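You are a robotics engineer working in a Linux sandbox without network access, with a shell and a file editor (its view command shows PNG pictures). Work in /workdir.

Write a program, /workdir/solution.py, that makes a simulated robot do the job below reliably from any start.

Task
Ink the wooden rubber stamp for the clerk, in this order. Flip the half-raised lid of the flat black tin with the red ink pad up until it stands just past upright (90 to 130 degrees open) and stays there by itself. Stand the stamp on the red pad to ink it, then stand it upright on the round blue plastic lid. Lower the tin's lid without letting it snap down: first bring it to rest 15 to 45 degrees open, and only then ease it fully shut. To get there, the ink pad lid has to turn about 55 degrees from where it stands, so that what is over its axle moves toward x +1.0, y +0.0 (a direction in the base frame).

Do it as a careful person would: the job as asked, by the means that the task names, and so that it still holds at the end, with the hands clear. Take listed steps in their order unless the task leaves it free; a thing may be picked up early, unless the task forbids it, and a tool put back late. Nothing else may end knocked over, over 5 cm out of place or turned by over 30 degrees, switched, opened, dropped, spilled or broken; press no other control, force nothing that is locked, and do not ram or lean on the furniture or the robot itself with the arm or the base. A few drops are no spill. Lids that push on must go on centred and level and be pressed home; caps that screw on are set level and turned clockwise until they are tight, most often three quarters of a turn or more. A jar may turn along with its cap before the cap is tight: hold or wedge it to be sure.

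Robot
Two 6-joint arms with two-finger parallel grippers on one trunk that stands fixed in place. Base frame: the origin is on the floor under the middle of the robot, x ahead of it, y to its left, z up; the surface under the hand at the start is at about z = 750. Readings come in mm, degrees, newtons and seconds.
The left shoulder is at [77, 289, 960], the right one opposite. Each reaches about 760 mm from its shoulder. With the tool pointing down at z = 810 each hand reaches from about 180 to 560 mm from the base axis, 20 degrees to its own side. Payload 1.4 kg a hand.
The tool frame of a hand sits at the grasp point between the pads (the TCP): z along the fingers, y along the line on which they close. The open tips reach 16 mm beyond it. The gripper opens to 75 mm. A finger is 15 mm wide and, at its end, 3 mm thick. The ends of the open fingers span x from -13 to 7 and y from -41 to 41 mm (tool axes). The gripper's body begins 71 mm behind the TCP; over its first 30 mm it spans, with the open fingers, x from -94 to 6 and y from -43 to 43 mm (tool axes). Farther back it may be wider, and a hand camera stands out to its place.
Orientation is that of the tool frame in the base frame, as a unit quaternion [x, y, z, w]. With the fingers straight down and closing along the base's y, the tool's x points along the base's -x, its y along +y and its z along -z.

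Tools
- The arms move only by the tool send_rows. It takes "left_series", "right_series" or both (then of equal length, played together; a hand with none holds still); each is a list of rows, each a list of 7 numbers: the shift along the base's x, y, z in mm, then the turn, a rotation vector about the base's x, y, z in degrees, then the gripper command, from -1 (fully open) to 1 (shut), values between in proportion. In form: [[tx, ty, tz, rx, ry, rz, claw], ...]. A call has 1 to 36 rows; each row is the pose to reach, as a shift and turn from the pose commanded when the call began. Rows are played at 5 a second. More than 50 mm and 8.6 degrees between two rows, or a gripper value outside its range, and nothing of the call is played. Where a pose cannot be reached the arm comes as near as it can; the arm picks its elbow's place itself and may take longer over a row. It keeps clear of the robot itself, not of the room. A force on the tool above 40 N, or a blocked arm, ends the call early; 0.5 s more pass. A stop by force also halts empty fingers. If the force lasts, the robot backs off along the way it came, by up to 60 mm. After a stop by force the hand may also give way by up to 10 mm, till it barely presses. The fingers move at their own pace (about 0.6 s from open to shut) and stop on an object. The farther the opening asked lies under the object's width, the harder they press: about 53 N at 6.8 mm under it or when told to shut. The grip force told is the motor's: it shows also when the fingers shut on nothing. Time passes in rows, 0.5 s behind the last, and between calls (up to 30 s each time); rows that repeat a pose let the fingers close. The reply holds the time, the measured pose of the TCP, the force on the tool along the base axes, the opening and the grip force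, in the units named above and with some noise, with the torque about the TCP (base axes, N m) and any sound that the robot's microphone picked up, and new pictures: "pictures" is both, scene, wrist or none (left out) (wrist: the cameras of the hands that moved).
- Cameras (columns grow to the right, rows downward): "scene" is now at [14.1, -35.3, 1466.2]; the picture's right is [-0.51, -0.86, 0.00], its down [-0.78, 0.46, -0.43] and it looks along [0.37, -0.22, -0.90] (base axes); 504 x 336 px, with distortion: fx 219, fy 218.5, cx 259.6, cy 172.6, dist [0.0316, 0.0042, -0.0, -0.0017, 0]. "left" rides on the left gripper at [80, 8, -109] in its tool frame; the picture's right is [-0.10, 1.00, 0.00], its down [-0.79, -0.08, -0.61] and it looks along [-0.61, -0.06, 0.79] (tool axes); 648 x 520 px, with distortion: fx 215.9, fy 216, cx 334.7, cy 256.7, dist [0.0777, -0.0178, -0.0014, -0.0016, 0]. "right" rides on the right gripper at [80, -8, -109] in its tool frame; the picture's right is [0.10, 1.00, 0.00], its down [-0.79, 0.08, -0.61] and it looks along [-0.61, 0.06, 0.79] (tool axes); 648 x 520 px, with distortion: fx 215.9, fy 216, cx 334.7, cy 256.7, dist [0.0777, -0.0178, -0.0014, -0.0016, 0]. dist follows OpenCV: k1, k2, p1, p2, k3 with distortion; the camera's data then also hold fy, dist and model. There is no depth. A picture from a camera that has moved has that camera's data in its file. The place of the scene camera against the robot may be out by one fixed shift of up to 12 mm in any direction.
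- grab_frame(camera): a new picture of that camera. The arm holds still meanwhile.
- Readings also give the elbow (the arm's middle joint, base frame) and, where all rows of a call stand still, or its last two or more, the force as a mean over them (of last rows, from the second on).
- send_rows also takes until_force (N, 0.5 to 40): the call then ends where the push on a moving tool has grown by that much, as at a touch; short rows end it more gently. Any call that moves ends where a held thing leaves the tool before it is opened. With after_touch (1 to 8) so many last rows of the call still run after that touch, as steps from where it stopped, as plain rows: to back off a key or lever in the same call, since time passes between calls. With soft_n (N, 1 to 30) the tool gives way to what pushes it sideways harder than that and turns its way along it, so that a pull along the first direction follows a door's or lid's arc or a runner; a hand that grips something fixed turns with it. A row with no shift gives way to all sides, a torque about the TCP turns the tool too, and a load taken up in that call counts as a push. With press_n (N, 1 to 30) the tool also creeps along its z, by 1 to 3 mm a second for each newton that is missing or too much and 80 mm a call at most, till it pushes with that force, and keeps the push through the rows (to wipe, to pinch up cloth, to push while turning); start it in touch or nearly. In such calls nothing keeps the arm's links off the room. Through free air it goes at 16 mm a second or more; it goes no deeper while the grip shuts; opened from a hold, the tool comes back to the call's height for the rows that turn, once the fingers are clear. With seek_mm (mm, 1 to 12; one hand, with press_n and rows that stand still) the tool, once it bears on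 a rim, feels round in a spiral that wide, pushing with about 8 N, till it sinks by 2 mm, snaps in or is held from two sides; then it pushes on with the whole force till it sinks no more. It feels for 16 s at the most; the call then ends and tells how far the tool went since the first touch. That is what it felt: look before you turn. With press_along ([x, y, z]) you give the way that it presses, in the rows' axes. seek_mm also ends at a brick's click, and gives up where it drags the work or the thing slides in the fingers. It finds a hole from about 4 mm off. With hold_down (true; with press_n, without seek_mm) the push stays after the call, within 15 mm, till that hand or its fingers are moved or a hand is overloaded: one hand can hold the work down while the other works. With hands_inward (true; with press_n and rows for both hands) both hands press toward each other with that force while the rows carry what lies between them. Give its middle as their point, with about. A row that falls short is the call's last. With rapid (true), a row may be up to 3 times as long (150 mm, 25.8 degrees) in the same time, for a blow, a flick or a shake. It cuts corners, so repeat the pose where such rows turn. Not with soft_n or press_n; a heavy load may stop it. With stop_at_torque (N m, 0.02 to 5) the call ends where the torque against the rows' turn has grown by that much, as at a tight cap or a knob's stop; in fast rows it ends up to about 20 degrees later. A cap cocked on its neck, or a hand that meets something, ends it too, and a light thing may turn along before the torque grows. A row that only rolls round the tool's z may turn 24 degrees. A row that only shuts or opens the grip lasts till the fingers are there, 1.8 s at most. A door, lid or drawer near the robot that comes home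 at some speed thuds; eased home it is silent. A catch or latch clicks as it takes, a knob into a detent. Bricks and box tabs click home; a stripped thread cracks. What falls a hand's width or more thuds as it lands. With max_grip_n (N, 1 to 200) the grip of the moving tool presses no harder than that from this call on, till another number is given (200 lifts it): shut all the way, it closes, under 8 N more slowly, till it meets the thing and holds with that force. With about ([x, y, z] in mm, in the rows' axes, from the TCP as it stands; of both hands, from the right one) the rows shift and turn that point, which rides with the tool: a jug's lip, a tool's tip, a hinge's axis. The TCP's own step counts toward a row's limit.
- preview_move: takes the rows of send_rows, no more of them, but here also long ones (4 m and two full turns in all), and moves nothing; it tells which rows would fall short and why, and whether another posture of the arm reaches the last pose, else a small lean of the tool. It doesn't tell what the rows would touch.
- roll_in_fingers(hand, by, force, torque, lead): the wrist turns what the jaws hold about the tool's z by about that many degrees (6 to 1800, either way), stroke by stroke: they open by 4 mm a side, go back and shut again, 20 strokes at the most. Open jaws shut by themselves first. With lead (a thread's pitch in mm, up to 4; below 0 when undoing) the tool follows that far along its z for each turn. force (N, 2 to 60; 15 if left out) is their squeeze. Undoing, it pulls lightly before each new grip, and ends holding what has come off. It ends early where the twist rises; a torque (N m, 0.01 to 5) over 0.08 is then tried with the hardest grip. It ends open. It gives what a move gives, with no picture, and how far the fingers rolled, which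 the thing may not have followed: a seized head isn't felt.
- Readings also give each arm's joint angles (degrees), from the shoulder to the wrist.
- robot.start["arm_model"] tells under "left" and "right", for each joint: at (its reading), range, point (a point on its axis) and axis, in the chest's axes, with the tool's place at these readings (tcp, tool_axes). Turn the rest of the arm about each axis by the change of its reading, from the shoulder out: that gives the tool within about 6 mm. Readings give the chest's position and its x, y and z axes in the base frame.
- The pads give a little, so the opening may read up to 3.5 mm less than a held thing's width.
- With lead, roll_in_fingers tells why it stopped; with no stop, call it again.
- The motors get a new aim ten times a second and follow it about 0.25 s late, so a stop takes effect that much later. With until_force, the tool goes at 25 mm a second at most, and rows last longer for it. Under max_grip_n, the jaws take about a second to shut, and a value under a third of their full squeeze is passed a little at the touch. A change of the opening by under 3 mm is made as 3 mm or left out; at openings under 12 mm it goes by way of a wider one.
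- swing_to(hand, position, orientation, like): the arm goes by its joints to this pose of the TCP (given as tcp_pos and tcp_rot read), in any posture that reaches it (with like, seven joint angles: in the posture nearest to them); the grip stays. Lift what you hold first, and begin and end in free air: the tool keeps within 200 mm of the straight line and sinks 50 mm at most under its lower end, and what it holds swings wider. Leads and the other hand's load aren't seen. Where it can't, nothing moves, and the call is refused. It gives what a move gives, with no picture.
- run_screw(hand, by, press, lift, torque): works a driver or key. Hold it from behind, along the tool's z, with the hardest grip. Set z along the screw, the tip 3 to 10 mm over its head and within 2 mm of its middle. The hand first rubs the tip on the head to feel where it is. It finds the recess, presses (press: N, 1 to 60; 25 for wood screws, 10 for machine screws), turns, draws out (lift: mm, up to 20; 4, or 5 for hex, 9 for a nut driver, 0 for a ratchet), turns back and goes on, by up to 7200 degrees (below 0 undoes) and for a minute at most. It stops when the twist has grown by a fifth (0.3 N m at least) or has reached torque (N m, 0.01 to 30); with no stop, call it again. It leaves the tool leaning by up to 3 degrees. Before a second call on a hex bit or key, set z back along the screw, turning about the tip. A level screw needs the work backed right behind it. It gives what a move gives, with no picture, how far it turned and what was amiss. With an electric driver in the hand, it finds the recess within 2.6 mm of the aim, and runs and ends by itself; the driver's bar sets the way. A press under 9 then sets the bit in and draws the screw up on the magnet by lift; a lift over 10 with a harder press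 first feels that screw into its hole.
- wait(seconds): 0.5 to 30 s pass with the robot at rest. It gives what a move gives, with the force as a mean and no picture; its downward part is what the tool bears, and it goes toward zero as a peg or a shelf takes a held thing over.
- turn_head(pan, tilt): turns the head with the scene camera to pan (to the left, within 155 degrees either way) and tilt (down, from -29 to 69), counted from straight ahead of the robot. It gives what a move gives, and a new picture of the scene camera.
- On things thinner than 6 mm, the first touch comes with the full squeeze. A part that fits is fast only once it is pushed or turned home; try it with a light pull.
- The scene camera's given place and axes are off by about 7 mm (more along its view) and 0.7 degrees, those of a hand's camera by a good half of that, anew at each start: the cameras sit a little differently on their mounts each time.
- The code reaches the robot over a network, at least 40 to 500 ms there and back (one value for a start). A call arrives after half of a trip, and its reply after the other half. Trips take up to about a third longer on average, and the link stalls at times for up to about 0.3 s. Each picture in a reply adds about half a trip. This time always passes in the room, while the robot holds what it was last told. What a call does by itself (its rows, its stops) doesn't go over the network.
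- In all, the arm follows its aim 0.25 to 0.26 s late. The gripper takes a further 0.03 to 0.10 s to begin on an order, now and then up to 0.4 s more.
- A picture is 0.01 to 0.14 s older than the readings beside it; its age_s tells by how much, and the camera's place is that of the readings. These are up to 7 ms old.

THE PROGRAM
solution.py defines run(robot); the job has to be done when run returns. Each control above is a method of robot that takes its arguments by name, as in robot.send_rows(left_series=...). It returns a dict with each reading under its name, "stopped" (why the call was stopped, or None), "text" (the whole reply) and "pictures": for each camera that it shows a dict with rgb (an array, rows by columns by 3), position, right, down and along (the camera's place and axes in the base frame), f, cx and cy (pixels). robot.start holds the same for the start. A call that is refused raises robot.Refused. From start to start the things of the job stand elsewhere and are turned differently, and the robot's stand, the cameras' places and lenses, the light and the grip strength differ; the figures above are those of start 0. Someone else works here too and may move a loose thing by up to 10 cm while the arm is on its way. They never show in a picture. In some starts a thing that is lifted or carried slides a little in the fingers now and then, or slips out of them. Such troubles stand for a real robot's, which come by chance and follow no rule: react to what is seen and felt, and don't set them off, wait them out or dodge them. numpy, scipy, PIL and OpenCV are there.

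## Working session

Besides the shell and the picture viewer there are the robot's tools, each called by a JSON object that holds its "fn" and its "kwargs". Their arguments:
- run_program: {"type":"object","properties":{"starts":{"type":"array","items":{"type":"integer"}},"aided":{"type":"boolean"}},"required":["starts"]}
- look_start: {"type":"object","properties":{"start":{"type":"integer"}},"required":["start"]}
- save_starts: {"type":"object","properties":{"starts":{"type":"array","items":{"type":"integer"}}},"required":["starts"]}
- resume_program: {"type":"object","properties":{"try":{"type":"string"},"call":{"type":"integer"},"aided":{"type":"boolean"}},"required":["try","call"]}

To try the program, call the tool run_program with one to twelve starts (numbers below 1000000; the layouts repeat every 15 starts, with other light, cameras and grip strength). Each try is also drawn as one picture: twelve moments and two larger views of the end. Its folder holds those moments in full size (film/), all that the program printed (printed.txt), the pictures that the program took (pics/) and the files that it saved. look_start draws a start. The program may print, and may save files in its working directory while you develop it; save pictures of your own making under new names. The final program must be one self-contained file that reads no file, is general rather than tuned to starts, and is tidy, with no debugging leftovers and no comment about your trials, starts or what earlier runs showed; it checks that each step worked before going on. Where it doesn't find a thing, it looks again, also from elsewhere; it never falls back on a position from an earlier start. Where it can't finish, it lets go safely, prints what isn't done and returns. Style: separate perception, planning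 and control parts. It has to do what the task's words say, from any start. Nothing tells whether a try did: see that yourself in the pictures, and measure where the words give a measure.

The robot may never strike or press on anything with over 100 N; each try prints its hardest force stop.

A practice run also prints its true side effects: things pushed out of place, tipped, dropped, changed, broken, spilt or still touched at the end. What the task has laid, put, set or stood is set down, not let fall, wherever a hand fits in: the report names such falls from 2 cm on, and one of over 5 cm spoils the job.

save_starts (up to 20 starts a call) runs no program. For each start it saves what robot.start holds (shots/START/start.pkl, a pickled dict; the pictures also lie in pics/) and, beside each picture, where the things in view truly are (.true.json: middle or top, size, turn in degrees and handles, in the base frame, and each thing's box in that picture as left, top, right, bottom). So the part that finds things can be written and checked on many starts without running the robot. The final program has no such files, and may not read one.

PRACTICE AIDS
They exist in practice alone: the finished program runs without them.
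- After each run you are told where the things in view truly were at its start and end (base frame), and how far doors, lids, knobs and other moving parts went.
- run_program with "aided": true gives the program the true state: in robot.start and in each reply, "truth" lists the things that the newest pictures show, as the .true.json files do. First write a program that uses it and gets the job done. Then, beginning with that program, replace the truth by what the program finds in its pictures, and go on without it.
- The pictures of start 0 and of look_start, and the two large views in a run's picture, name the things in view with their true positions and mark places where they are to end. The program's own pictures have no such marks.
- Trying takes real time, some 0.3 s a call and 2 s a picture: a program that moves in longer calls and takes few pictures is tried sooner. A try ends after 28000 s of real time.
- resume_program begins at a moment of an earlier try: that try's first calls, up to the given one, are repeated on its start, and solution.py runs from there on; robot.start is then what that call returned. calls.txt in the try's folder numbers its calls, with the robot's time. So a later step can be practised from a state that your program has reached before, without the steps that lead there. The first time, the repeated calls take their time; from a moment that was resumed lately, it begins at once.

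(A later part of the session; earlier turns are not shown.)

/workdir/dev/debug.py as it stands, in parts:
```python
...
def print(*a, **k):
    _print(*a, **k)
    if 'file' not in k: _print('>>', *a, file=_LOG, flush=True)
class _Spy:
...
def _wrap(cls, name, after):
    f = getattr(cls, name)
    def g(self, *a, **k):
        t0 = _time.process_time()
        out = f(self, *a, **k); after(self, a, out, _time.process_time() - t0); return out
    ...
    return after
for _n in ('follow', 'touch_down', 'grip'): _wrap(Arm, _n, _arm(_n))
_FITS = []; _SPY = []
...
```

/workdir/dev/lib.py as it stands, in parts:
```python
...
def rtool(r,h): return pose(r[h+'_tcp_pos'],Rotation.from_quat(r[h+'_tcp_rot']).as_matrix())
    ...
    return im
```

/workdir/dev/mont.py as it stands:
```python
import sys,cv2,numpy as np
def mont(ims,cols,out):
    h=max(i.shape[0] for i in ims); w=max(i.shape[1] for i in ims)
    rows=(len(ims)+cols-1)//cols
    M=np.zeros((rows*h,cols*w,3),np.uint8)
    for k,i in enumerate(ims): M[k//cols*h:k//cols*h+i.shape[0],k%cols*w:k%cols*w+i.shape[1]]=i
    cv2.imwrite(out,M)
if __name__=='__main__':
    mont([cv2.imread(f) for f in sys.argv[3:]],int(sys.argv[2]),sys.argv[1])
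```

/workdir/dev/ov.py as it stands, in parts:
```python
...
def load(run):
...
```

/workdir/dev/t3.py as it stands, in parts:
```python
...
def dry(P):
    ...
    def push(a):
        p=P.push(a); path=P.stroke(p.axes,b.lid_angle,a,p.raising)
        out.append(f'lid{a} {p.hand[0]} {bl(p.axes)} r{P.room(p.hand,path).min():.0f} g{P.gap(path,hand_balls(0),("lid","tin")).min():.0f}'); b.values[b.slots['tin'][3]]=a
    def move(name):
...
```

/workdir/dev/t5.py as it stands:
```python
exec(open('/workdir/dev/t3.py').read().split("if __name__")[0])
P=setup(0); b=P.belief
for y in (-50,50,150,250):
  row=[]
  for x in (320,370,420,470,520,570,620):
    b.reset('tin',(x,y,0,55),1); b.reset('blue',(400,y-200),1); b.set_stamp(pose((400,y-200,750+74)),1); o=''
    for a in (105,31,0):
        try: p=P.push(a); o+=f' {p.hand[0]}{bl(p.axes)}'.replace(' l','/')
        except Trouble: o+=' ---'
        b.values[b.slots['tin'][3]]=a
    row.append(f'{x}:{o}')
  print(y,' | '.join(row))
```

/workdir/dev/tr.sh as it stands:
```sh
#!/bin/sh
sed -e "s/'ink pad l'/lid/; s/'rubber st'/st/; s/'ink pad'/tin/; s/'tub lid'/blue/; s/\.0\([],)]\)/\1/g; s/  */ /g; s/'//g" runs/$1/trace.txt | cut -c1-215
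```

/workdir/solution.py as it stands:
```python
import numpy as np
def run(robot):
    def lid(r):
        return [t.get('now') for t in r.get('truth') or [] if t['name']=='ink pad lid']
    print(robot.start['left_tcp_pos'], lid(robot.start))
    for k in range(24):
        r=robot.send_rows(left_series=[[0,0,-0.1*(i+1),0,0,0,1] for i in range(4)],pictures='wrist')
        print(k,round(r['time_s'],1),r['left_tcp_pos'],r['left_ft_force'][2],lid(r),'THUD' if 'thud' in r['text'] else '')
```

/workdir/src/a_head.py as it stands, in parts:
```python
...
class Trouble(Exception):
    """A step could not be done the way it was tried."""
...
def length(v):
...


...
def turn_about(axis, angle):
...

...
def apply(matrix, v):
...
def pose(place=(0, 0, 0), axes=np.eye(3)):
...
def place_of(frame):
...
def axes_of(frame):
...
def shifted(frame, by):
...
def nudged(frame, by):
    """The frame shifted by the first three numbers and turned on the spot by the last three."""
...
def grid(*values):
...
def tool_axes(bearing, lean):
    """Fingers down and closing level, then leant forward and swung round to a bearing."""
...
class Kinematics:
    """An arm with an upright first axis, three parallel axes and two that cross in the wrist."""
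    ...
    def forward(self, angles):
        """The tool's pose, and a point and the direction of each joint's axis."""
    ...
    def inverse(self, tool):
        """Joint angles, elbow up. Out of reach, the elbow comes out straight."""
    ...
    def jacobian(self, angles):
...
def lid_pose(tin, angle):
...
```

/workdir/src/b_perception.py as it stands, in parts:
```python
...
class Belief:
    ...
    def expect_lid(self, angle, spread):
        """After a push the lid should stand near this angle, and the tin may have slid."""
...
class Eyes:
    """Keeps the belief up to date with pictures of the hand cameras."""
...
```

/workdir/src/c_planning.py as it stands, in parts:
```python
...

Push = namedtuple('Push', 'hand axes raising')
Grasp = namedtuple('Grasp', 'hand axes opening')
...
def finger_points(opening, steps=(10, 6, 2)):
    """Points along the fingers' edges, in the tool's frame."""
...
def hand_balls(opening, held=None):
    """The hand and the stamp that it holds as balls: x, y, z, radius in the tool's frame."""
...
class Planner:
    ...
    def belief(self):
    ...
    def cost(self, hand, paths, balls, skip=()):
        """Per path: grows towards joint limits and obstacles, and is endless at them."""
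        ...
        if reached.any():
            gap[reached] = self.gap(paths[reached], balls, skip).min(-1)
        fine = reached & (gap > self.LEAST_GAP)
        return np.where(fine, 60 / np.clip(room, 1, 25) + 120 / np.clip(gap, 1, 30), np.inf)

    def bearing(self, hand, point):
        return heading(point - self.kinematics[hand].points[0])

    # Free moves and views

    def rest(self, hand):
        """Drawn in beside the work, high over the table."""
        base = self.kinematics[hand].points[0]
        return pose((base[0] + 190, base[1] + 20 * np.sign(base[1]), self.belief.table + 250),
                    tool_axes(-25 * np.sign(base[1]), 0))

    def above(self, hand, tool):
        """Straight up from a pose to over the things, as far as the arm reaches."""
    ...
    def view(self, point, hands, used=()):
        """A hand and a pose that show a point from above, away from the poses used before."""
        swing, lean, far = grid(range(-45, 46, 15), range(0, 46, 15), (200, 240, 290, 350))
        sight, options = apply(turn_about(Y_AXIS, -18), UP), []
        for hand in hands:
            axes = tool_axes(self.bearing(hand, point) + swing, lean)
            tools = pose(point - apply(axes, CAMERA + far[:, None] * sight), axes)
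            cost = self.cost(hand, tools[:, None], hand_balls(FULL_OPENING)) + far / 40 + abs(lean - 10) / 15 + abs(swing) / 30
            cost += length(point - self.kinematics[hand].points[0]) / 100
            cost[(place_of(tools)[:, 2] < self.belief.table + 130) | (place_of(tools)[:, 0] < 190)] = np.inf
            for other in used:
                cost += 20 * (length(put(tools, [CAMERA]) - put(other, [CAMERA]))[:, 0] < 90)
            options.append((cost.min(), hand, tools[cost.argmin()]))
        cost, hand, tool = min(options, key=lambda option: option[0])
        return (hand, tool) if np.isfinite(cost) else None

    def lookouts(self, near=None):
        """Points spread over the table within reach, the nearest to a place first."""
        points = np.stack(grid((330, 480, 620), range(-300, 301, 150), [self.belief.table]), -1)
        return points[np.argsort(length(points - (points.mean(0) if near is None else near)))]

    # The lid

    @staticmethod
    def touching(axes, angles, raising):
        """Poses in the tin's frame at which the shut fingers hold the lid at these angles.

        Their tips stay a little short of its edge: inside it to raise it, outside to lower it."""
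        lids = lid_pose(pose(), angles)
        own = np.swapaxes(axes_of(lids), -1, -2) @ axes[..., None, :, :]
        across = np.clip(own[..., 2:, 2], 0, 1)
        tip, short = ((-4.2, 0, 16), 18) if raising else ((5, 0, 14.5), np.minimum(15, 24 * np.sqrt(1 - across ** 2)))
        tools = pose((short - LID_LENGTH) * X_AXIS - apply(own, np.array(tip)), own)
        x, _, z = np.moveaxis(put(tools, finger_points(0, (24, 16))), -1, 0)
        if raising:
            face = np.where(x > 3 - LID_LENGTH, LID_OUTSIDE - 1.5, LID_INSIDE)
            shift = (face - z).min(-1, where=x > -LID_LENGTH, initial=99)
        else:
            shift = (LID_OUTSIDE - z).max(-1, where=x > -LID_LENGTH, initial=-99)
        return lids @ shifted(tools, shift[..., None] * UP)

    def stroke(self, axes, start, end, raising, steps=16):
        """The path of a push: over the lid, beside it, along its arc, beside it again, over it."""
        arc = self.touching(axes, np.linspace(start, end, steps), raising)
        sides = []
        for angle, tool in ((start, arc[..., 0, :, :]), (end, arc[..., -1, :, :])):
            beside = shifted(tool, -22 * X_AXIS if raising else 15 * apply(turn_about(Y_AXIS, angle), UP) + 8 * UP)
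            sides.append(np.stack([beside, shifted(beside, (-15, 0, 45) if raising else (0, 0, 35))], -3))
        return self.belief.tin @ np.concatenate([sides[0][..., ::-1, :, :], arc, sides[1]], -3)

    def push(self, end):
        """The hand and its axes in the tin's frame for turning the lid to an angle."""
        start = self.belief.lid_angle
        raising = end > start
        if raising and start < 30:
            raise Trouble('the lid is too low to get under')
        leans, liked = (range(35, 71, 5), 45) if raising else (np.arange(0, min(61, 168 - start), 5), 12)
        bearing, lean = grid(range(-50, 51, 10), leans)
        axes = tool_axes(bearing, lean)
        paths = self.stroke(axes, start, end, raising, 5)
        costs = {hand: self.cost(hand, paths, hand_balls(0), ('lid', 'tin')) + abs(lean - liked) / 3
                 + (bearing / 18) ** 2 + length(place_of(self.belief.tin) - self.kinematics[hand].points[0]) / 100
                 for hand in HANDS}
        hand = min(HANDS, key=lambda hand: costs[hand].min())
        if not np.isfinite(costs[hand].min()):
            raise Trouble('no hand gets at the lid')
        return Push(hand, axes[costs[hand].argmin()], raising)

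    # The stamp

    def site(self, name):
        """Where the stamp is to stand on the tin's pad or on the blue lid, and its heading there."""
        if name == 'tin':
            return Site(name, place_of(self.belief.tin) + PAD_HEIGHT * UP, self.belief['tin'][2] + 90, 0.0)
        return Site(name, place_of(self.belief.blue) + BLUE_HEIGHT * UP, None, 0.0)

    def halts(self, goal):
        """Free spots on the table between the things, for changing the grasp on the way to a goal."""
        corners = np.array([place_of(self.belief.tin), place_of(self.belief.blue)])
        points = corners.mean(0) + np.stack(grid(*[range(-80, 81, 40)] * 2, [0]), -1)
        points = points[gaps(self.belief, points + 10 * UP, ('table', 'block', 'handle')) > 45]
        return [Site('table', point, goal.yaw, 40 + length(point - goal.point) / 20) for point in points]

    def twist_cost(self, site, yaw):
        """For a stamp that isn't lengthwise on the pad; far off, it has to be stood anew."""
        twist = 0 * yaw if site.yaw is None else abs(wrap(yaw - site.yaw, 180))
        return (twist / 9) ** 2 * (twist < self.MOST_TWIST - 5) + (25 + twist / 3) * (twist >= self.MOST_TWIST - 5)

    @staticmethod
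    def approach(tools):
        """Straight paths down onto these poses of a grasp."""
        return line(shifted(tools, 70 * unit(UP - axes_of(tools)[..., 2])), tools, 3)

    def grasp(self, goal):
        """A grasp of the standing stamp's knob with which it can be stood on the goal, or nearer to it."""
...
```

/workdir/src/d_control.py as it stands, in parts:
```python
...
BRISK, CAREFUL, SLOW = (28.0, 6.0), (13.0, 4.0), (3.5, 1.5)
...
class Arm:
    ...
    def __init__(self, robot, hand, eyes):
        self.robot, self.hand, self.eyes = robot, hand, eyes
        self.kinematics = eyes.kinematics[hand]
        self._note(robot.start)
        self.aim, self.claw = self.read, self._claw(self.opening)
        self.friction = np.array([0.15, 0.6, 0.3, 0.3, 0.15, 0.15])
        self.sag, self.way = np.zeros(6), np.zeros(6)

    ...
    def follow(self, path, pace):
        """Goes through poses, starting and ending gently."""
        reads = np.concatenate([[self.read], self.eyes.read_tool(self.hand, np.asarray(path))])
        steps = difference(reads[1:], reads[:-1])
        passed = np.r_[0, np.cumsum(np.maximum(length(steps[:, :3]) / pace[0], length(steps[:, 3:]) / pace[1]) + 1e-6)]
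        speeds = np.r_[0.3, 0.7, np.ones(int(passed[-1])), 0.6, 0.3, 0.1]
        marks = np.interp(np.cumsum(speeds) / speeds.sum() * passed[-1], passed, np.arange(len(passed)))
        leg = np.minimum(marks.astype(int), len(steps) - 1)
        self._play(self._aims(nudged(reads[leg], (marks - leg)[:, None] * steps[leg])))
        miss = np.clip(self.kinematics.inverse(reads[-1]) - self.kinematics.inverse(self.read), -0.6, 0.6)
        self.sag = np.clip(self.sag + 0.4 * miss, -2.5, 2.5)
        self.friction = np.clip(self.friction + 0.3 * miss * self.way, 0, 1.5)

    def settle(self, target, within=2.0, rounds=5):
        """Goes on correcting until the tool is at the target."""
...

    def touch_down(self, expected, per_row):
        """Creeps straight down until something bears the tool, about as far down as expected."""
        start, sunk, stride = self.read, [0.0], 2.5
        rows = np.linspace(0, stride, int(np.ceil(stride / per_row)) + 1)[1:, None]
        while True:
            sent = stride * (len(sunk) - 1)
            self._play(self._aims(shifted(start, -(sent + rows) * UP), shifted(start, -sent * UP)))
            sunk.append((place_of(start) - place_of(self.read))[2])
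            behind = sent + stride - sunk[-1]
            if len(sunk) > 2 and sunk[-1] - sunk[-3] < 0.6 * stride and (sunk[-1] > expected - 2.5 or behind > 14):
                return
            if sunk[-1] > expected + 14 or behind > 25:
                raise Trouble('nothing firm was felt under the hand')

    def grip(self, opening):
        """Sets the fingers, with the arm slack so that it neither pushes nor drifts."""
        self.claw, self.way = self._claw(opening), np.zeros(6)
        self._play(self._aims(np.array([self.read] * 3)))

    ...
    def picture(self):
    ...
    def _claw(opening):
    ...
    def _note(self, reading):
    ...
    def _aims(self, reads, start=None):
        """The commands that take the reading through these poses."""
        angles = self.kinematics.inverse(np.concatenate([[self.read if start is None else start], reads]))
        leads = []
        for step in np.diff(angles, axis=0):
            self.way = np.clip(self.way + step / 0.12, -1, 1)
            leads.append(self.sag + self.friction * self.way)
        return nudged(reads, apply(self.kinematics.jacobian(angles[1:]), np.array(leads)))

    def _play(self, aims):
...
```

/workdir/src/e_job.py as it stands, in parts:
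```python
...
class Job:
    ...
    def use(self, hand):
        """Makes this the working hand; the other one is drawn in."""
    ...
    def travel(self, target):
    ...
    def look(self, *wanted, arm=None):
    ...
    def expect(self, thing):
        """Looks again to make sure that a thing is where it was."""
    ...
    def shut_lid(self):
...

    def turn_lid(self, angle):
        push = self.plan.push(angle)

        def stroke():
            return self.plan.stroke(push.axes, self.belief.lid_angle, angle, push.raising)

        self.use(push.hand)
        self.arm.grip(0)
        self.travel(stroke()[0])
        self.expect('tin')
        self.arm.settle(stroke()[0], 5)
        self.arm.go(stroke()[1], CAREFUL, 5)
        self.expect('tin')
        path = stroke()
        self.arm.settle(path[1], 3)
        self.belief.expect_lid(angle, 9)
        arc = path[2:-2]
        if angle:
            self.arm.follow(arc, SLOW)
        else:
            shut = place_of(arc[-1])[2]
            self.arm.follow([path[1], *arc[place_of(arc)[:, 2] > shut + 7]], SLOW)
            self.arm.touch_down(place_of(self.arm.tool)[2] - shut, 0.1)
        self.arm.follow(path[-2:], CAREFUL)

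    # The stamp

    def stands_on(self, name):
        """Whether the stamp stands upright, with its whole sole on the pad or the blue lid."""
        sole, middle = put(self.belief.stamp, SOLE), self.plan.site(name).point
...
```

```bash
cd /workdir && cat > dev/exp.py <<'EOF'
"""dev/exp.py RUN CALL FILE: solution.py = sources + state of that moment + FILE (defines go(job, robot))"""
exec(open('/workdir/dev/lib.py').read())
import base64
run_,n,f=sys.argv[1],int(sys.argv[2]),sys.argv[3]
L=pickle.load(open(f'runs/{run_}/log.pkl','rb')); st,calls,sees=L[:3]
aim={h:rtool(st,h) for h in HANDS}; claw={h:-1 for h in HANDS}; hand=None
for name,kw,r in calls[:n]:
    for h in HANDS:
        if h+'_series' in kw: row=np.array(kw[h+'_series'][-1]); aim[h]=nudged(aim[h],row[:6]); claw[h]=row[6]; hand=h
last=[r for _,_,r in calls[:n] if 'left_tcp_pos' in r][-1]
plain=lambda v: {k:plain(x) for k,x in v.items()} if isinstance(v,dict) else ('ARR',v.tolist()) if isinstance(v,np.ndarray) else tuple(map(plain,v)) if isinstance(v,tuple) else float(v) if isinstance(v,np.floating) else v
bel=[s for s in sees if s[0]<=n][-1][3]
s0={k:v for k,v in st.items() if k not in('pictures','truth','text')}; s0['pictures']={h:{**{k:v for k,v in st['pictures'][h].items() if k!='rgb'},'rgb':np.zeros((20,20,3))} for h in HANDS}
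state=dict(start=s0,aim=aim,claw=claw,hand=hand,belief=bel,last={k:v for k,v in last.items() if k not in('pictures','truth')})
src=''.join(open(p).read() for p in sorted(glob.glob('src/*.py')))+open('dev/debug.py').read()+open(f).read()+f'''
_STATE={plain(state)!r}
_un=lambda v: {{k:_un(x) for k,x in v.items()}} if isinstance(v,dict) else np.array(v[1]) if isinstance(v,tuple) and len(v)==2 and isinstance(v[0],str) and v[0]=='ARR' else tuple(map(_un,v)) if isinstance(v,tuple) else v
def run(robot):
    S=_un(_STATE); spy=_Spy(robot); _SPY.append(spy); spy.start=S['start']; spy.last=S['last']
    see=Eyes.see; Eyes.see=lambda *a: set(); job=Job(spy); Eyes.see=see
    job.eyes.belief.__dict__.update(S['belief']); job.unsure=set()
    for h,a in job.arms.items(): a._note(S['last']); a.aim=S['aim'][h]; a.claw=S['claw'][h]
    job.arm=job.arms[S['hand']]; job.idle=job.arms['left' if S['hand']=='right' else 'right']
    try: go(job,spy)
    except Exception: print(_tb.format_exc())
    finally: _pickle.dump((S['start'], _CALLS, [(n, h, o, b.__dict__) for n, h, o, b in _SEES]), open('log.pkl', 'wb'))
'''
open('solution.py','w').write(src)
EOF
cat > dev/x1.py <<'EOF'
def go(job,robot):
    a=job.arm; K=a.kinematics
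    a.follow([shifted(a.tool,30*UP)],SLOW); a.follow([shifted(a.tool,-6*UP)],SLOW)
    def series(name,aims):
        P=[place_of(a.read)]; Q=[K.inverse(a.read)]
        for t in aims: a._play(t[None]); P.append(place_of(a.read)); Q.append(K.inverse(a.read))
        d=np.diff(P,axis=0); print(name); print(' dz',(d[:,2]*10).round().astype(int)); print(' dx',(d[:,0]*10).round().astype(int)); print(' dy',(d[:,1]*10).round().astype(int))
    series('z 0.2',shifted(a.aim,-0.2*np.arange(1,26)[:,None]*UP))
    a.way[:]=0; slack=a._aims(a.read[None])[0]
    series('slack',[slack]*14)
    q=K.inverse(a.aim); J=K.jacobian(q); print(np.round(J[:3],2).tolist())
    e=np.eye(6)[3]*-np.sign(J[2,3])
    series('j4 0.1',K.forward(q+0.1*np.arange(1,26)[:,None]*e)[0])
    q=K.inverse(a.aim)
    series('j6 0.4',K.forward(q+0.4*np.arange(1,16)[:,None]*np.eye(6)[5])[0])
EOF
python dev/exp.py 009_start3 72 dev/x1.py
```

```text
(no output)
```

{"fn": "resume_program", "kwargs": {"try": "009_start3", "call": 72, "aided": true}}

```text
start 3: the program ran to its end; ended at 230 s after 81 calls; force stops 0; side effects: none; picture: runs/011_start3/film.png
truly, at the start (base frame, mm): ink pad lid middle [441.0, 100.0, 796.0], turned to 54.9 degrees (shut 0.0, open 180.0); rubber stamp middle [460.0, -16.0, 789.0], turned 158.0 degrees; ink pad middle [420.0, 100.0, 757.0], turned -90.0 degrees; tub lid middle [350.0, -100.0, 755.0], turned -90.0 degrees; stiff large envelope middle [522.0, 350.0, 820.0], turned -82.0 degrees; stiff large envelope middle [524.0, 350.0, 821.0], turned -82.0 degrees; stiff large envelope middle [523.0, 355.0, 824.0], turned -82.0 degrees; large envelope middle [523.0, 357.0, 826.0], its own corners [[355.0, 434.0, 826.0], [389.0, 228.0,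 826.0], [691.0, 279.0, 826.0], [656.0, 485.0, 826.0]], 100% lying open; stiff large envelope middle [521.0, 356.0, 823.0], turned -82.0 degrees; stiff large envelope middle [520.0, 354.0, 819.0], turned -82.0 degrees; stiff large envelope middle [521.0, 352.0, 817.0], turned -82.0 degrees; stiff large envelope middle [521.0, 352.0, 816.0], turned -82.0 degrees; large envelope middle [529.0, 355.0, 827.0], its own corners [[361.0, 433.0, 829.0], [396.0, 227.0, 827.0], [697.0, 277.0, 829.0], [663.0, 483.0, 826.0]], 100% lying open; stiff large envelope middle [521.0, 356.0, 815.0], turned -82.0 degrees; stiff large envelope middle [521.0, 356.0, 813.0], turned -82.0 degrees; stiff large envelope middle [517.0, 363.0, 809.0], turned -82.0 degrees
truly, at the end (base frame, mm): ink pad lid middle [421.0, 100.0, 772.0], turned to 5.8 degrees (shut 0.0, open 180.0); rubber stamp middle [347.0, -99.0, 800.0], turned 59.0 degrees; ink pad middle [420.0, 100.0, 757.0], turned -90.0 degrees; tub lid middle [350.0, -100.0, 755.0], turned -90.0 degrees; desk drawer middle [431.0, 17.0, 613.0], slid to 21.0 (shut 0.0, open 320.0); pen cap middle [666.0, 7.0, 756.0], turned -4.0 degrees; stiff large envelope middle [522.0, 350.0, 820.0], turned -82.0 degrees; stiff large envelope middle [524.0, 350.0, 821.0], turned -82.0 degrees; stiff large envelope middle [521.0, 352.0, 816.0], turned -82.0 degrees; stiff large envelope middle [521.0, 352.0, 817.0], turned -82.0 degrees; stiff large envelope middle [520.0, 354.0, 819.0], turned -82.0 degrees; stiff large envelope middle [521.0, 356.0, 813.0], turned -82.0 degrees; stiff large envelope middle [523.0, 355.0, 824.0], turned -82.0 degrees; stiff large envelope middle [521.0, 356.0, 823.0], turned -82.0 degrees; stiff large envelope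 middle [521.0, 356.0, 815.0], turned -82.0 degrees; stiff large envelope middle [514.0, 360.0, 797.0], turned -84.0 degrees
truly, parts that move: ink pad lid turns from 0 (shut) to 180 (open) degrees: 54.9 at the start, 5.8 to 54.9 on the way, 5.8 at the end; desk drawer slides from 0 (shut) to 320 (open) mm: 21 at the start, 21 to 21 on the way, 21 at the end
z 0.2
 dz [  0  -1   0   0 -18  -1   0  -1   0 -12   0  -1  -3   0  -1   0   1   0  -1   0   0  -8 -10   0  -5]
 dx [-1  0  1  0  0  1  0 -1  0 -4  0 -1 -1  0  0  0 -1  3  0  0  3  1  0  0 -3]
 dy [ 0  1 -8  1  1  3  0  0  0  4  0  0  0  0  0  0 -1 -2  0  0  1  1  1  1 -2]
slack
 dz [1 0 0 0 0 1 0 0 0 0 1 0 0 0]
 dx [-4  0  1  0  0  1  0  0  1  0  0  0  1  0]
 dy [ 0  0  0  0 -1  0  0  0  0  0 -1  0  0  0]
[[-3.51, -2.25, -5.5, -3.71, 1.46, -0.01], [-5.97, 1.29, 3.14, 2.12, 2.53, -0.77], [-0.0, -6.58, -3.88, 0.01, -0.09, -0.01]]
j4 0.1
 dz [ 5  1  0 -2 -6  0  0 10 -3 -3  0  0  3 -8  1  0  0  0  0  4  1 -1  1  0  3]
 dx [ 5 -2  2 23 -7 -1  0 21 -1 -3  3  0  5 16  3  0 -2  0  1 18  3  0  0 -1 25]
 dy [  7  -4  -3  -3  -1  -2   0 -11   0  -8   7   0   0 -17   4   0  -4   0   1 -15   3   1  -1   0 -10]
j6 0.4
 dz [-1  1  0 -1  0  1  0  0  1 -2  0  2 -1  1  0]
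 dx [-1 -1  0  3 -3  0  0  0 -2  3 -8  2 -2  3 -2]
 dy [ -4  -5  -2   4  -5  -4  -5  -2  -3   6 -15   8 -13   4  -4]
```

```bash
cd /workdir && python - <<'EOF'
exec(open('/workdir/dev/lib.py').read())
st,calls,_=pickle.load(open('runs/011_start3/log.pkl','rb'))
K=Kinematics(st,'left')
Q=np.array([r['left_joint angles'] for _,_,r in calls])[:,[0,1,3,4,5,6]]
P=np.array([r['left_tcp_pos'] for _,_,r in calls])
print(calls[5][2]['text'])
d=np.diff(Q,axis=0)
for j in range(6): print(j+1,''.join(f'{int(round(v*10)):3d}' if abs(v)>0.01 else '  .' for v in d[1:,j]))
print('z',''.join(f'{int(round(v*10)):3d}' if abs(v)>0.01 else '  .' for v in np.diff(P[:,2])[1:]))
EOF
```

```text
time_s: 158.7
left_tcp_pos: [401.8, 98.5, 816.4]
left_tcp_rot: [0.007, 0.996, 0.003, 0.092]
left_ft_force: [-0.2, 0.0, 1.5]
left_moment: [-0.01, -0.02, -0.02]
left_grip_width: 0.0
left_grip_force: 42.4
left_joint angles: [29.8, 35.2, 0.0, 95.6, 40.1, 95.4, 28.5]
left_elbow: [209.9, 214.0, 1176.0]
right_tcp_pos: [252.4, -321.4, 994.4]
right_tcp_rot: [-0.231, 0.973, 0.014, 0.006]
right_ft_force: [0.3, -0.1, 0.4]
right_moment: [-0.06, -0.06, -0.04]
right_grip_width: 75.0
right_grip_force: 0.0
right_joint angles: [-1.6, -9.0, 0.0, 109.5, 79.3, 88.3, -28.3]
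right_elbow: [39.1, -299.1, 1220.9]
left joints allow a turn about the tool's z of: [150.0, -90.0]
chest position: [0.0, -0.1, 960.0]
chest axes: [[1.0, 0.0, 0.0], [0.0, 1.0, 0.0], [0.0, 0.0, 1.0]]
head pan, tilt: [8.5, 68.8]
1   .  .  1  . -1  .  .  .  .  .  .  .  .  .  .  .  .  .  .  .  .  . -1  .  1  .  .  .  .  .  .  .  .  .  .  .  .  .  . -1  .  1 -1  .  1  .  .  .  1 -1  . -1  1  .  .  .  .  .  1 -1  .  .  .  .  .  .  . -1  1  .  .  .  . -1  2 -1  1 -1  .
2   .  .  .  .  3  .  .  .  1 -1  .  1  .  .  .  .  .  .  .  .  .  .  2  .  1 -1  .  .  .  .  .  .  .  .  .  .  .  .  1  .  . -1  .  .  1  . -1  .  .  .  .  1  . -1  .  1 -1  1 -1  .  1 -1  1 -1  .  .  .  .  .  .  .  .  .  1  .  .  .  .  .
3   1  .  .  .  .  .  .  .  .  2  .  .  .  .  .  .  .  .  .  .  .  2  .  .  .  .  .  .  .  .  .  .  . -1  .  .  .  .  . -1  .  .  2  .  .  . -1  .  .  .  . -1  2  .  .  .  .  .  .  .  .  .  . -1  .  .  .  .  .  .  .  .  .  .  .  .  .  .  .
4   .  . -2  . -1  .  .  .  . -2  .  .  .  .  .  .  . -1  .  . -1 -2 -1  .  .  1  .  .  .  .  .  .  .  .  .  .  .  .  .  1  . -1 -7  1  .  . -4  .  .  .  .  . -8  .  .  .  .  . -6  1  .  .  . -5  .  .  .  .  .  .  .  .  1  .  1  .  .  .  .
5   .  .  .  .  .  .  .  .  .  .  .  .  .  .  .  .  .  .  .  .  .  .  .  .  .  .  .  .  .  .  .  .  .  .  .  .  .  .  .  .  .  1 -1  .  .  .  .  .  .  .  .  .  .  .  .  .  .  .  1 -1  .  .  .  .  1  .  .  .  . -1  1  .  . -1  1 -1  .  .  .
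6   .  .  .  .  .  .  .  .  .  .  .  .  .  .  .  .  .  .  .  .  .  .  .  .  .  .  .  .  .  .  .  .  .  .  .  .  .  .  .  .  .  .  .  .  .  .  .  .  1 -1  .  .  1  .  .  .  .  .  .  .  .  .  .  .  2  3  3  2  7  3  6  1  7  1  6  .  8  .  6
z   . -1  .  .-18 -1  . -1  .-12  . -1 -3  . -1  .  1  . -1  .  . -8-10  . -5  1  .  .  .  .  1  .  .  .  .  1  .  .  .  5  1  . -2 -6  .  . 10 -3 -3  .  .  3 -8  1  .  .  .  .  4  1 -1  1  .  3 -1  1  . -1  .  1  .  .  1 -2  .  2 -1  1  .
```

```bash
cd /workdir && python - <<'EOF'
p='src/c_planning.py'; s=open(p).read()
old=s[s.index("    @staticmethod\n    def touching("):s.index("    # The stamp\n")]
new='''    @staticmethod
    def touching(push, angles):
        """Poses in the tin's frame at which the fingers hold the lid at these angles.

        Their tips stay a little short of its edge: inside it to raise it, outside to lower it."""
        lids = lid_pose(pose(), angles)
        own = np.swapaxes(axes_of(lids), -1, -2) @ push.axes[..., None, :, :]
        if push.raising:
            tip, short = (-4.2, 0, 16), 18
        else:
            across = np.clip(own[..., 2:, 2], 0, 1)
            tip, short = (5, 0, 14.5), np.minimum(15, 24 * np.sqrt(1 - across ** 2))
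            short = short + push.opening * (0.06 + abs(own[..., :1, 1]) / 2)
        tools = pose((short - LID_LENGTH) * X_AXIS - apply(own, np.array(tip)), own)
        x, _, z = np.moveaxis(put(tools, finger_points(push.opening, (24, 16))), -1, 0)
        if push.raising:
            face = np.where(x > 3 - LID_LENGTH, LID_OUTSIDE - 1.5, LID_INSIDE)
            shift = (face - z).min(-1, where=x > -LID_LENGTH, initial=99)
        else:
            shift = (LID_OUTSIDE - z).max(-1, where=x > -LID_LENGTH, initial=-99)
        return lids @ shifted(tools, shift[..., None] * UP)

    def stroke(self, push, steps=16):
        """The path of a push: over the lid, beside it, along its arc, beside it again, over it."""
        start, sides = self.belief.lid_angle, []
        arc = self.touching(push, np.linspace(start, push.end, steps))
        for angle, tool in ((start, arc[..., 0, :, :]), (push.end, arc[..., -1, :, :])):
            if push.raising:
                beside, over = shifted(tool, -22 * X_AXIS), (-15, 0, 45)
            else:
                beside, over = shifted(tool, 15 * apply(turn_about(Y_AXIS, angle), UP) + 8 * UP), (0, 0, 35)
            sides.append(np.stack([beside, shifted(beside, over)], -3))
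        return self.belief.tin @ np.concatenate([sides[0][..., ::-1, :, :], arc, sides[1]], -3)

    def push(self, end):
        """The hand, its axes in the tin's frame and its opening for turning the lid to an angle."""
        start = self.belief.lid_angle
        if end == 0:
            leans, liked, opening = range(10, 56, 5), 45, FULL_OPENING
        elif end < start:
            leans, liked, opening = np.arange(0, min(61, 168 - start), 5), 12, 0
        elif start > 30:
            leans, liked, opening = range(35, 71, 5), 45, 0
        else:
            raise Trouble('the lid is too low to get under')
        bearing, lean = grid(range(-50, 51, 10), leans)
        pushes = Push(None, tool_axes(bearing, lean), opening, end, 0 < end > start)
        paths = self.stroke(pushes, 5)
        costs = {hand: self.cost(hand, paths, hand_balls(opening), ('lid', 'tin')) + abs(lean - liked) / 3
                 + (bearing / 18) ** 2 + self.distance(hand, place_of(self.belief.tin)) / 100 for hand in HANDS}
        hand = min(HANDS, key=lambda hand: costs[hand].min())
        if not np.isfinite(costs[hand].min()):
            raise Trouble('no hand gets at the lid')
        return pushes._replace(hand=hand, axes=pushes.axes[costs[hand].argmin()])

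    def easing(self, hand, tool):
        """The turn of the last joint that takes the outer finger's tip just past the shut lid's top."""
        arm, rolls = self.kinematics[hand], np.arange(-26, 26.1, 0.5)
        tools = arm.forward(arm.inverse(tool) + rolls[:, None] * np.eye(6)[5])[0]
        side = -np.copysign(1, dot(axes_of(tool)[:, 1], axes_of(self.belief.tin)[:, 0]))
        heights = put(tools, [(7, side * (FULL_OPENING / 2 + 1), 14.5)])[:, 0, 2]
        return rolls[abs(heights - (self.belief.table + HINGE[2] + LID_OUTSIDE - 2.0)).argmin()]

'''
s=s.replace(old,new)
s=s.replace("'hand axes raising'","'hand axes opening end raising'")
s=s.replace("""    # Free moves and views
""","""    def distance(self, hand, point):
        return length(point - self.kinematics[hand].points[0])

    # Free moves and views
""")
s=s.replace("cost += length(point - self.kinematics[hand].points[0]) / 100","cost += self.distance(hand, point) / 100")
open(p,'w').write(s)

p='src/d_control.py'; s=open(p).read()
s=s.replace('''    def grip(self, opening):''','''    def roll(self, angle, per_row=0.5):
        """Turns the last joint alone: it moves the fingers in far finer steps than the others do."""
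        rolls = np.linspace(0, angle, int(abs(angle) / per_row) + 2)[1:]
        angles = self.kinematics.inverse(self.aim)
        tools = self.kinematics.forward(angles + np.r_[0, rolls][:, None] * np.eye(6)[5])[0]
        self._play(self.aim @ inv(tools[0]) @ tools[1:])

    def grip(self, opening):''')
open(p,'w').write(s)

p='src/e_job.py'; s=open(p).read()
old=s[s.index("    def turn_lid(self"):s.index("    # The stamp\n")]
new='''    def turn_lid(self, angle):
        push = self.plan.push(angle)
        self.use(push.hand)
        self.arm.grip(push.opening)
        self.travel(self.plan.stroke(push)[0])
        self.expect('tin')
        self.arm.settle(self.plan.stroke(push)[0], 5)
        self.arm.go(self.plan.stroke(push)[1], CAREFUL, 5)
        self.expect('tin')
        path = self.plan.stroke(push)
        self.arm.settle(path[1], 3)
        self.belief.expect_lid(angle, 9)
        if angle:
            self.arm.follow(path[2:-2], SLOW)
        else:
            self.ease_home(path[2:-2])
        self.arm.follow(path[-2:], CAREFUL)

    def ease_home(self, arc):
        """Follows the arc until the lid is nearly shut, rolls it home with one finger and feels that it is."""
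        shut = place_of(arc[-1])[2]
        self.arm.follow([*arc[place_of(arc)[:, 2] > shut + 8], shifted(arc[-1], 6 * UP)], SLOW)
        for _ in range(8):
            if place_of(self.arm.tool)[2] > shut + 5:
                self.arm.sink(1.0)
        self.arm.roll(self.plan.easing(self.arm.hand, self.arm.tool))
        self.arm.touch_down(0, 0.3)

'''
s=s.replace(old,new); open(p,'w').write(s)

p='src/d_control.py'; s=open(p).read()
old=s[s.index("    def touch_down(self"):s.index("    def roll(self")]
new='''    def sink(self, depth, per_row=0.3):
        """Lowers the command straight down, and tells how far the tool went."""
        before, rows = self.read, np.linspace(0, depth, int(np.ceil(depth / per_row)) + 1)[1:, None]
        self._play(shifted(self.aim, -rows * UP))
        return (place_of(before) - place_of(self.read))[2]

    def touch_down(self, expected, per_row):
        """Creeps straight down until something bears the tool, about as far down as expected."""
        stride, steps = 2.5, []
        while True:
            steps.append(self.sink(stride, per_row))
            sunk, behind = sum(steps), stride * len(steps) - sum(steps)
            if len(steps) > 1 and sum(steps[-2:]) < 0.6 * stride and (sunk > expected - 2.5 or behind > 14):
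                return
            if sunk > expected + 14 or behind > 25:
                raise Trouble('nothing firm was felt under the hand')

'''
open('/tmp/old_touch.txt','w').write(old)
s=s.replace(old,new); open(p,'w').write(s)
p='dev/debug.py'; s=open(p).read()
s=s.replace("('follow', 'touch_down', 'grip')","('follow', 'touch_down', 'grip', 'roll')"); open(p,'w').write(s)
for p in ('dev/t3.py',):
    s=open(p).read(); s=s.replace("P.stroke(p.axes,b.lid_angle,a,p.raising)","P.stroke(p)").replace("hand_balls(0),(\"lid\"","hand_balls(p.opening),(\"lid\""); open(p,'w').write(s)
EOF
python dev/t5.py; grep -h touch_down runs/009*/trace.txt | cut -c1-150 | head -20
```

```text
-50 320: rb0/45 rb0/10 rb0/45 | 370: rb0/45 rb0/10 rb0/45 | 420: rb0/45 rb0/15 rb0/45 | 470: rb0/45 rb10/25 rb0/45 | 520: rb0/45 rb10/40 rb0/45 | 570: rb0/45 rb10/50 rb0/45 | 620: rb10/45 rb10/60 rb0/45
50 320:/b0/45/b0/10/b0/45 | 370:/b0/45/b0/10/b0/45 | 420:/b0/45/b0/15/b0/45 | 470:/b0/45/b-10/25/b0/45 | 520:/b0/45/b-10/40/b0/45 | 570:/b0/45/b-10/50/b0/45 | 620:/b-10/45/b-10/60/b0/45
150 320:/b10/45/b0/10/b10/45 | 370:/b0/45/b0/10/b0/45 | 420:/b0/45/b0/10/b0/45 | 470:/b0/45/b0/20/b0/45 | 520:/b0/45/b0/30/b0/45 | 570:/b0/45/b-10/40/b0/45 | 620:/b0/45/b0/55/b0/45
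250 320:/b30/45/b0/10/b30/45 | 370:/b20/45/b0/10/b10/45 | 420:/b0/45/b0/10/b0/45 | 470:/b0/45/b0/15/b0/45 | 520:/b0/45/b0/25/b0/45 | 570:/b0/45/b0/35/b0/45 | 620:/b0/45/b0/50/b0/45
[34] 72s left touch_down [417.7 148.  824.3] b-5 l36  fr [73 29 19] sag [-41  16 -52] Fz 4.7 w 27.5
[55] 107s left touch_down [346.7 -49.6 822.8] b-50 l20  fr [75 64 46] sag [-21 -12 -30] Fz 4.1 w 27.5
[78] 166s left touch_down [404.  147.9 788.2] b0 l10  fr [71 23  7] sag [-21  25 -25] Fz 4.6 w 0.0
[49] 98s left touch_down [507.1 204.1 826.3] b-20 l57  fr [88 39 43] sag [-51  -5 -38] Fz 2.8 w 27.3
[71] 138s left touch_down [394.  -45.5 821.4] b-45 l19  fr [91 61 44] sag [-31  11 -30] Fz 3.4 w 27.6
[97] 208s left touch_down [486.5 202.5 786.5] b-5 l10  fr [72 32 24] sag [-35  23 -16] Fz 3.6 w 0.0
[33] 74s left touch_down [417.8 102.6 821.8] b-76 l20  fr [76 45 39] sag [-32   6 -29] Fz 3.6 w 27.3
[53] 111s left touch_down [344.9 -99.8 822.6] b-54 l20  fr [88 55 35] sag [-23 -11 -22] Fz 3.5 w 27.8
[76] 173s left touch_down [401.2  97.8 786.9] b0 l10  fr [76 54 39] sag [-19  15 -11] Fz 5.2 w 0.0
[41] 81s left touch_down [542.7 212.9 822.6] b-25 l40  fr [91 36 27] sag [-21 -54  -7] Fz 2.3 w 27.3
[66] 124s left touch_down [439.3 -48.4 821.1] b-40 l26  fr [71  7  0] sag [-23 -26  -3] Fz 4.1 w 27.6
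[89] 182s left touch_down [524.4 210.9 787.9] b-8 l15  fr [86 46 28] sag [-12 -21   5] Fz 2.7 w 0.0
[38] 81s right touch_down [474.4  52.5 824.9] b-20 l34  fr [57  1 17] sag [ -8 -18  11] Fz 3.4 w 27.4
[58] 115s right touch_down [ 396.3 -153.2  821.2] b25 l25  fr [71 34 33] sag [-43  16 -36] Fz 4.8 w 27.4
[87] 186s left touch_down [454.6  49.9 788.3] b-0 l15  fr [90 58 40] sag [ 11 -18  14] Fz 3.8 w 0.0
[30] 71s left touch_down [420.5  98.7 826.1] b15 l35  fr [85 39 36] sag [-20   4 -21] Fz 2.0 w 27.6
[50] 110s left touch_down [349.1 -99.1 824.8] b-55 l20  fr [80 53 43] sag [-15 -26  -3] Fz 2.5 w 27.8
[73] 175s left touch_down [404.6  97.3 788. ] b0 l10  fr [88 39 25] sag [-20  -7  -1] Fz 4.3 w 0.0
```

```bash
cd /workdir && python - <<'EOF'
p='src/d_control.py'; s=open(p).read()
s=s.replace('''        self._play(shifted(self.aim, -rows * UP))
''','''        self._play(self._aims(shifted(self.wanted, -rows * UP), self.wanted))
''')
s=s.replace('''        self._play(self.aim @ inv(tools[0]) @ tools[1:])
''','''        turns = inv(tools[0]) @ tools[1:]
        self.wanted = self.wanted @ turns[-1]
        self._play(self.aim @ turns)
''')
s=s.replace('''        self.friction = np.clip(self.friction + 0.3 * miss * self.way, 0, 1.5)
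''','''        self.friction = np.clip(self.friction + 0.3 * miss * self.way, 0, 1.5)
        self.wanted = self.read
''')
s=s.replace('''        self.aim, self.claw = self.read, self._claw(self.opening)''','''        self.wanted, self.aim, self.claw = self.read, self.read, self._claw(self.opening)''')
s=s.replace('''        leads = []
        for step in np.diff''','''        self.wanted, leads = reads[-1], []
        for step in np.diff''')
open(p,'w').write(s)
p='dev/exp.py'; s=open(p).read()
s=s.replace("a.claw=S['claw'][h]","a.claw=S['claw'][h]; a.wanted=a.read"); open(p,'w').write(s)
EOF
cat > dev/x2.py <<'EOF'
def go(job,robot):
    def peek(tag):
        def f(s,a,out,dt):
            job.arm.picture(); T=robot.truth; print(tag,a,'lid',T['ink pad lid']['now'],T['ink pad']['centre'],place_of(s.tool))
        return f
    _wrap(Arm,'roll',peek('after roll')); _wrap(Planner,'easing',lambda s,a,out,dt: peek('before')(job.arm,out,0,0))
    job.look(); print(job.shut_lid()); print([c[2]['time_s'] for c in _CALLS if 'thud' in c[2]['text']])
EOF
sh dev/tr.sh 009_start3 | grep -B2 'PUSH.*(0,)' | cut -c1-80;  sh dev/tr.sh 009_start2 | grep -B2 'PUSH.*(0,)' | cut -c1-80; python dev/exp.py 009_start3 66 dev/x2.py
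```

```text
[66] SEE left 0.3s [blue, stamp, tin] [1.00/256/0, 0.96/119/2, 0.99/79/2] tab 74
 TRUE {lid: 30, st: ([347, -99, 800], 59, 0), tin: ([420, 100, 757], -90, 0), bl
PUSH 0.1s (0,) left b0 l10
[86] SEE left 0.2s [tin] [0.97/295/0, -, -] tab 748.7 tin [504. 202.7 -4.5 31. ]
 TRUE {lid: 30.8, st: ([399, -48, 800], 54, 0), tin: ([504, 202, 757], -94, 0), 
PUSH 0.1s (0,) left b0 l10
```

{"fn": "resume_program", "kwargs": {"try": "009_start3", "call": 66, "aided": true}}

```text
start 3: the program ran to its end; ended at 171 s after 16 calls; force stops 0; side effects: none; picture: runs/012_start3/film.png
truly, at the start (base frame, mm): ink pad lid middle [441.0, 100.0, 796.0], turned to 54.9 degrees (shut 0.0, open 180.0); rubber stamp middle [460.0, -16.0, 789.0], turned 158.0 degrees; ink pad middle [420.0, 100.0, 757.0], turned -90.0 degrees; tub lid middle [350.0, -100.0, 755.0], turned -90.0 degrees; stiff large envelope middle [522.0, 350.0, 820.0], turned -82.0 degrees; stiff large envelope middle [524.0, 350.0, 821.0], turned -82.0 degrees; stiff large envelope middle [523.0, 355.0, 824.0], turned -82.0 degrees; large envelope middle [523.0, 357.0, 826.0], its own corners [[355.0, 434.0, 826.0], [389.0, 228.0, 826.0], [691.0, 279.0, 826.0], [656.0, 485.0, 826.0]], 100% lying open; stiff large envelope middle [521.0, 356.0, 823.0], turned -82.0 degrees; stiff large envelope middle [520.0, 354.0, 819.0], turned -82.0 degrees; stiff large envelope middle [521.0, 352.0, 817.0], turned -82.0 degrees; stiff large envelope middle [521.0, 352.0, 816.0], turned -82.0 degrees; large envelope middle [529.0, 355.0, 827.0], its own corners [[361.0, 433.0, 829.0], [396.0, 227.0, 827.0], [697.0, 277.0, 829.0], [663.0, 483.0, 826.0]], 100% lying open; stiff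 large envelope middle [521.0, 356.0, 815.0], turned -82.0 degrees; stiff large envelope middle [521.0, 356.0, 813.0], turned -82.0 degrees; stiff large envelope middle [517.0, 363.0, 809.0], turned -82.0 degrees
truly, at the end (base frame, mm): ink pad lid middle [420.0, 100.0, 769.0], turned to -0.0 degrees (shut 0.0, open 180.0); rubber stamp middle [347.0, -99.0, 800.0], turned 59.0 degrees; ink pad middle [420.0, 100.0, 757.0], turned -90.0 degrees; tub lid middle [350.0, -100.0, 755.0], turned -90.0 degrees; desk drawer middle [431.0, 17.0, 613.0], slid to 21.0 (shut 0.0, open 320.0); stiff large envelope middle [522.0, 350.0, 820.0], turned -82.0 degrees; stiff large envelope middle [524.0, 350.0, 821.0], turned -82.0 degrees; stiff large envelope middle [521.0, 352.0, 817.0], turned -82.0 degrees; stiff large envelope middle [521.0, 352.0, 816.0], turned -82.0 degrees; stiff large envelope middle [520.0, 354.0, 819.0], turned -82.0 degrees; stiff large envelope middle [523.0, 355.0, 824.0], turned -82.0 degrees; stiff large envelope middle [521.0, 356.0, 823.0], turned -82.0 degrees; stiff large envelope middle [521.0, 356.0, 813.0], turned -82.0 degrees; stiff large envelope middle [521.0, 356.0, 815.0], turned -82.0 degrees; large envelope middle [523.0, 357.0, 826.0], its own corners [[355.0, 434.0, 826.0], [389.0, 228.0, 826.0], [691.0, 279.0, 826.0], [656.0, 485.0, 826.0]], 100% lying open; large envelope middle [529.0, 355.0, 827.0], its own corners [[361.0, 433.0, 829.0], [396.0, 227.0, 827.0], [697.0, 277.0, 829.0], [663.0, 483.0, 826.0]], 100% lying open
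truly, parts that move: ink pad lid turns from 0 (shut) to 180 (open) degrees: 54.9 at the start, -0 to 104.8 on the way, -0 at the end; desk drawer slides from 0 (shut) to 320 (open) mm: 21 at the start, 21 to 21 on the way, 21 at the end
before -16.5 lid 1.6 [420.0, 100.0, 757.0] [395.9  98.2 789.1]
after roll (np.float64(-16.5),) lid -0.0 [420.0, 100.0, 757.0] [404.  106.1 794.3]
True
[161.9]
```

```bash
cd /workdir && sh dev/tr.sh 012_start3 | grep -v TRUE; python dev/ov.py 1 all 0 012_start3:4,6,15 2>&1 | tail -3
```

```text
[1] SEE left 0.3s [blue, stamp, tin] [1.00/256/1, 0.96/119/0, 0.99/79/1] tab 749.1 tin [420.1 97.3 -0.1 30.2] +-0.3 blue [ 349.3 -102.9] stamp None [ 346.4 -103.3 822.7] yaw 58 tilt 0.4 
PUSH 0.1s (0,) left b0 l45
[2] 141s left grip [421.6 98.1 872.3] b-1 l15 fr [60 30 30] sag [0 0 0] Fz 1.7 w 74.8
[3] 143s left follow [416.9 97. 866. ] b-0 l45 miss [0.1 0.3 0.8] fr [61 26 24] sag [-2 -4 7] Fz -1.7 w 74.8
[4] SEE left 0.2s [blue, tin] [0.81/333/2, 0.87/40/2, -] tab 749.1 tin [420.4 97.3 -0.2 29.9] +-0.1 blue [ 349.2 -102.9] stamp None [ 346.4 -103.3 822.7] yaw 58 tilt 0.4 
[5] 146s left follow [417.9 96.9 831.2] b-0 l45 miss [-0.9 0.4 0.5] fr [54 33 24] sag [-12 4 7] Fz 1.7 w 74.8
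[6] SEE left 0.2s [blue, tin] [0.95/450/2, 0.78/29/1, -] tab 749.1 tin [420.5 97.3 -0.2 30.4] +-0.1 blue [ 349.2 -103. ] stamp None [ 346.4 -103.3 822.7] yaw 58 tilt 0.4 
[7] 151s left follow [396.7 97.8 790.8] b-1 l45 miss [ 0.6 -0.4 -0.1] fr [57 41 42] sag [ -8 15 -16] Fz 1.8 w 74.8
>> before -16.5 lid 1.6 [420, 100, 757] [395.9 98.2 789.1]
 !! 11 send_rows [heard: thud]
[11] 162s left roll [404. 106.1 794.3] b-11 l47 fr [57 41 42] sag [ -8 15 -16] Fz 1.1 w 74.8
>> after roll (np.float64(-16.5),) lid -0.0 [420, 100, 757] [404. 106.1 794.3]
[14] 167s left touch_down [404.7 105.4 794.1] b-11 l47 fr [57 41 42] sag [ -8 15 -16] Fz 3.2 w 74.8
[15] 170s left follow [397. 97.9 841.4] b-0 l45 miss [ 0.3 -0.5 1.3] fr [61 45 47] sag [-14 10 -10] Fz -3.7 w 74.8
[16] SEE left 0.2s [blue, tin] [0.98/190/3, 0.95/73/7, 0.95/20/0X] tab 749.1 tin [420.8 97.5 -0.1 0.5] +-0.5 blue [ 349.3 -102.9] stamp None [ 346.5 -103.2 822.7] yaw 58 tilt 0.4 
>> True
>> [161.9]
    see=[s for s in sees if s[0]==n][-1]; data=restore(st,calls,eyes,see)
        ~~~~~~~~~~~~~~~~~~~~~~~~~~~~^^^^
IndexError: list index out of range
```

```bash
cd /workdir && cat runs/012_start3/calls.txt | tail -19 | cut -c1-100; cat > dev/x3.tmpl <<'EOF'
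import numpy as np
from scipy.spatial.transform import Rotation as R
PHI=XXX
def run(robot):
    def lid(r):
        return [t.get('now') for t in r.get('truth') or [] if t['name']=='ink pad lid']
    def show(tag,r): print(tag,round(r['time_s'],1),r['left_tcp_pos'],r['left_grip_width'],lid(r),'THUD' if 'thud' in r['text'] else '')
    A=R.from_quat(robot.start['left_tcp_rot']).as_matrix()
    r=robot.send_rows(left_series=[[0,0,0,0,0,0,0.8]]*3,pictures='wrist'); show('narrow',r)
    rows=[]
    for a in np.linspace(0,PHI,8)[1:]:
        v=A[:,2]*a; p=A@[44,0,0]; rows.append([*(R.from_rotvec(np.radians(v)).apply(p)-p),*v,0.8])
    r=robot.send_rows(left_series=rows,pictures='wrist'); show('rolled',r)
    r=robot.send_rows(left_series=[[0,0,0,0,0,0,-1]]*3,pictures='wrist'); show('opened',r)
EOF
sed 's/XXX/8/' dev/x3.tmpl > solution.py
```

```text
64 135.9 s send_rows
65 138.2 s wait
66 138.4 s grab_frame
67 138.9 s grab_frame
68 140.7 s send_rows
69 143.2 s send_rows
70 143.5 s grab_frame
71 146.0 s send_rows
72 146.3 s grab_frame
73 150.9 s send_rows
74 152.5 s send_rows
75 154.0 s send_rows
76 154.2 s grab_frame
77 161.9 s send_rows
78 162.2 s grab_frame
79 164.8 s send_rows
80 167.4 s send_rows
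81 170.3 s send_rows
82 170.6 s grab_frame
```

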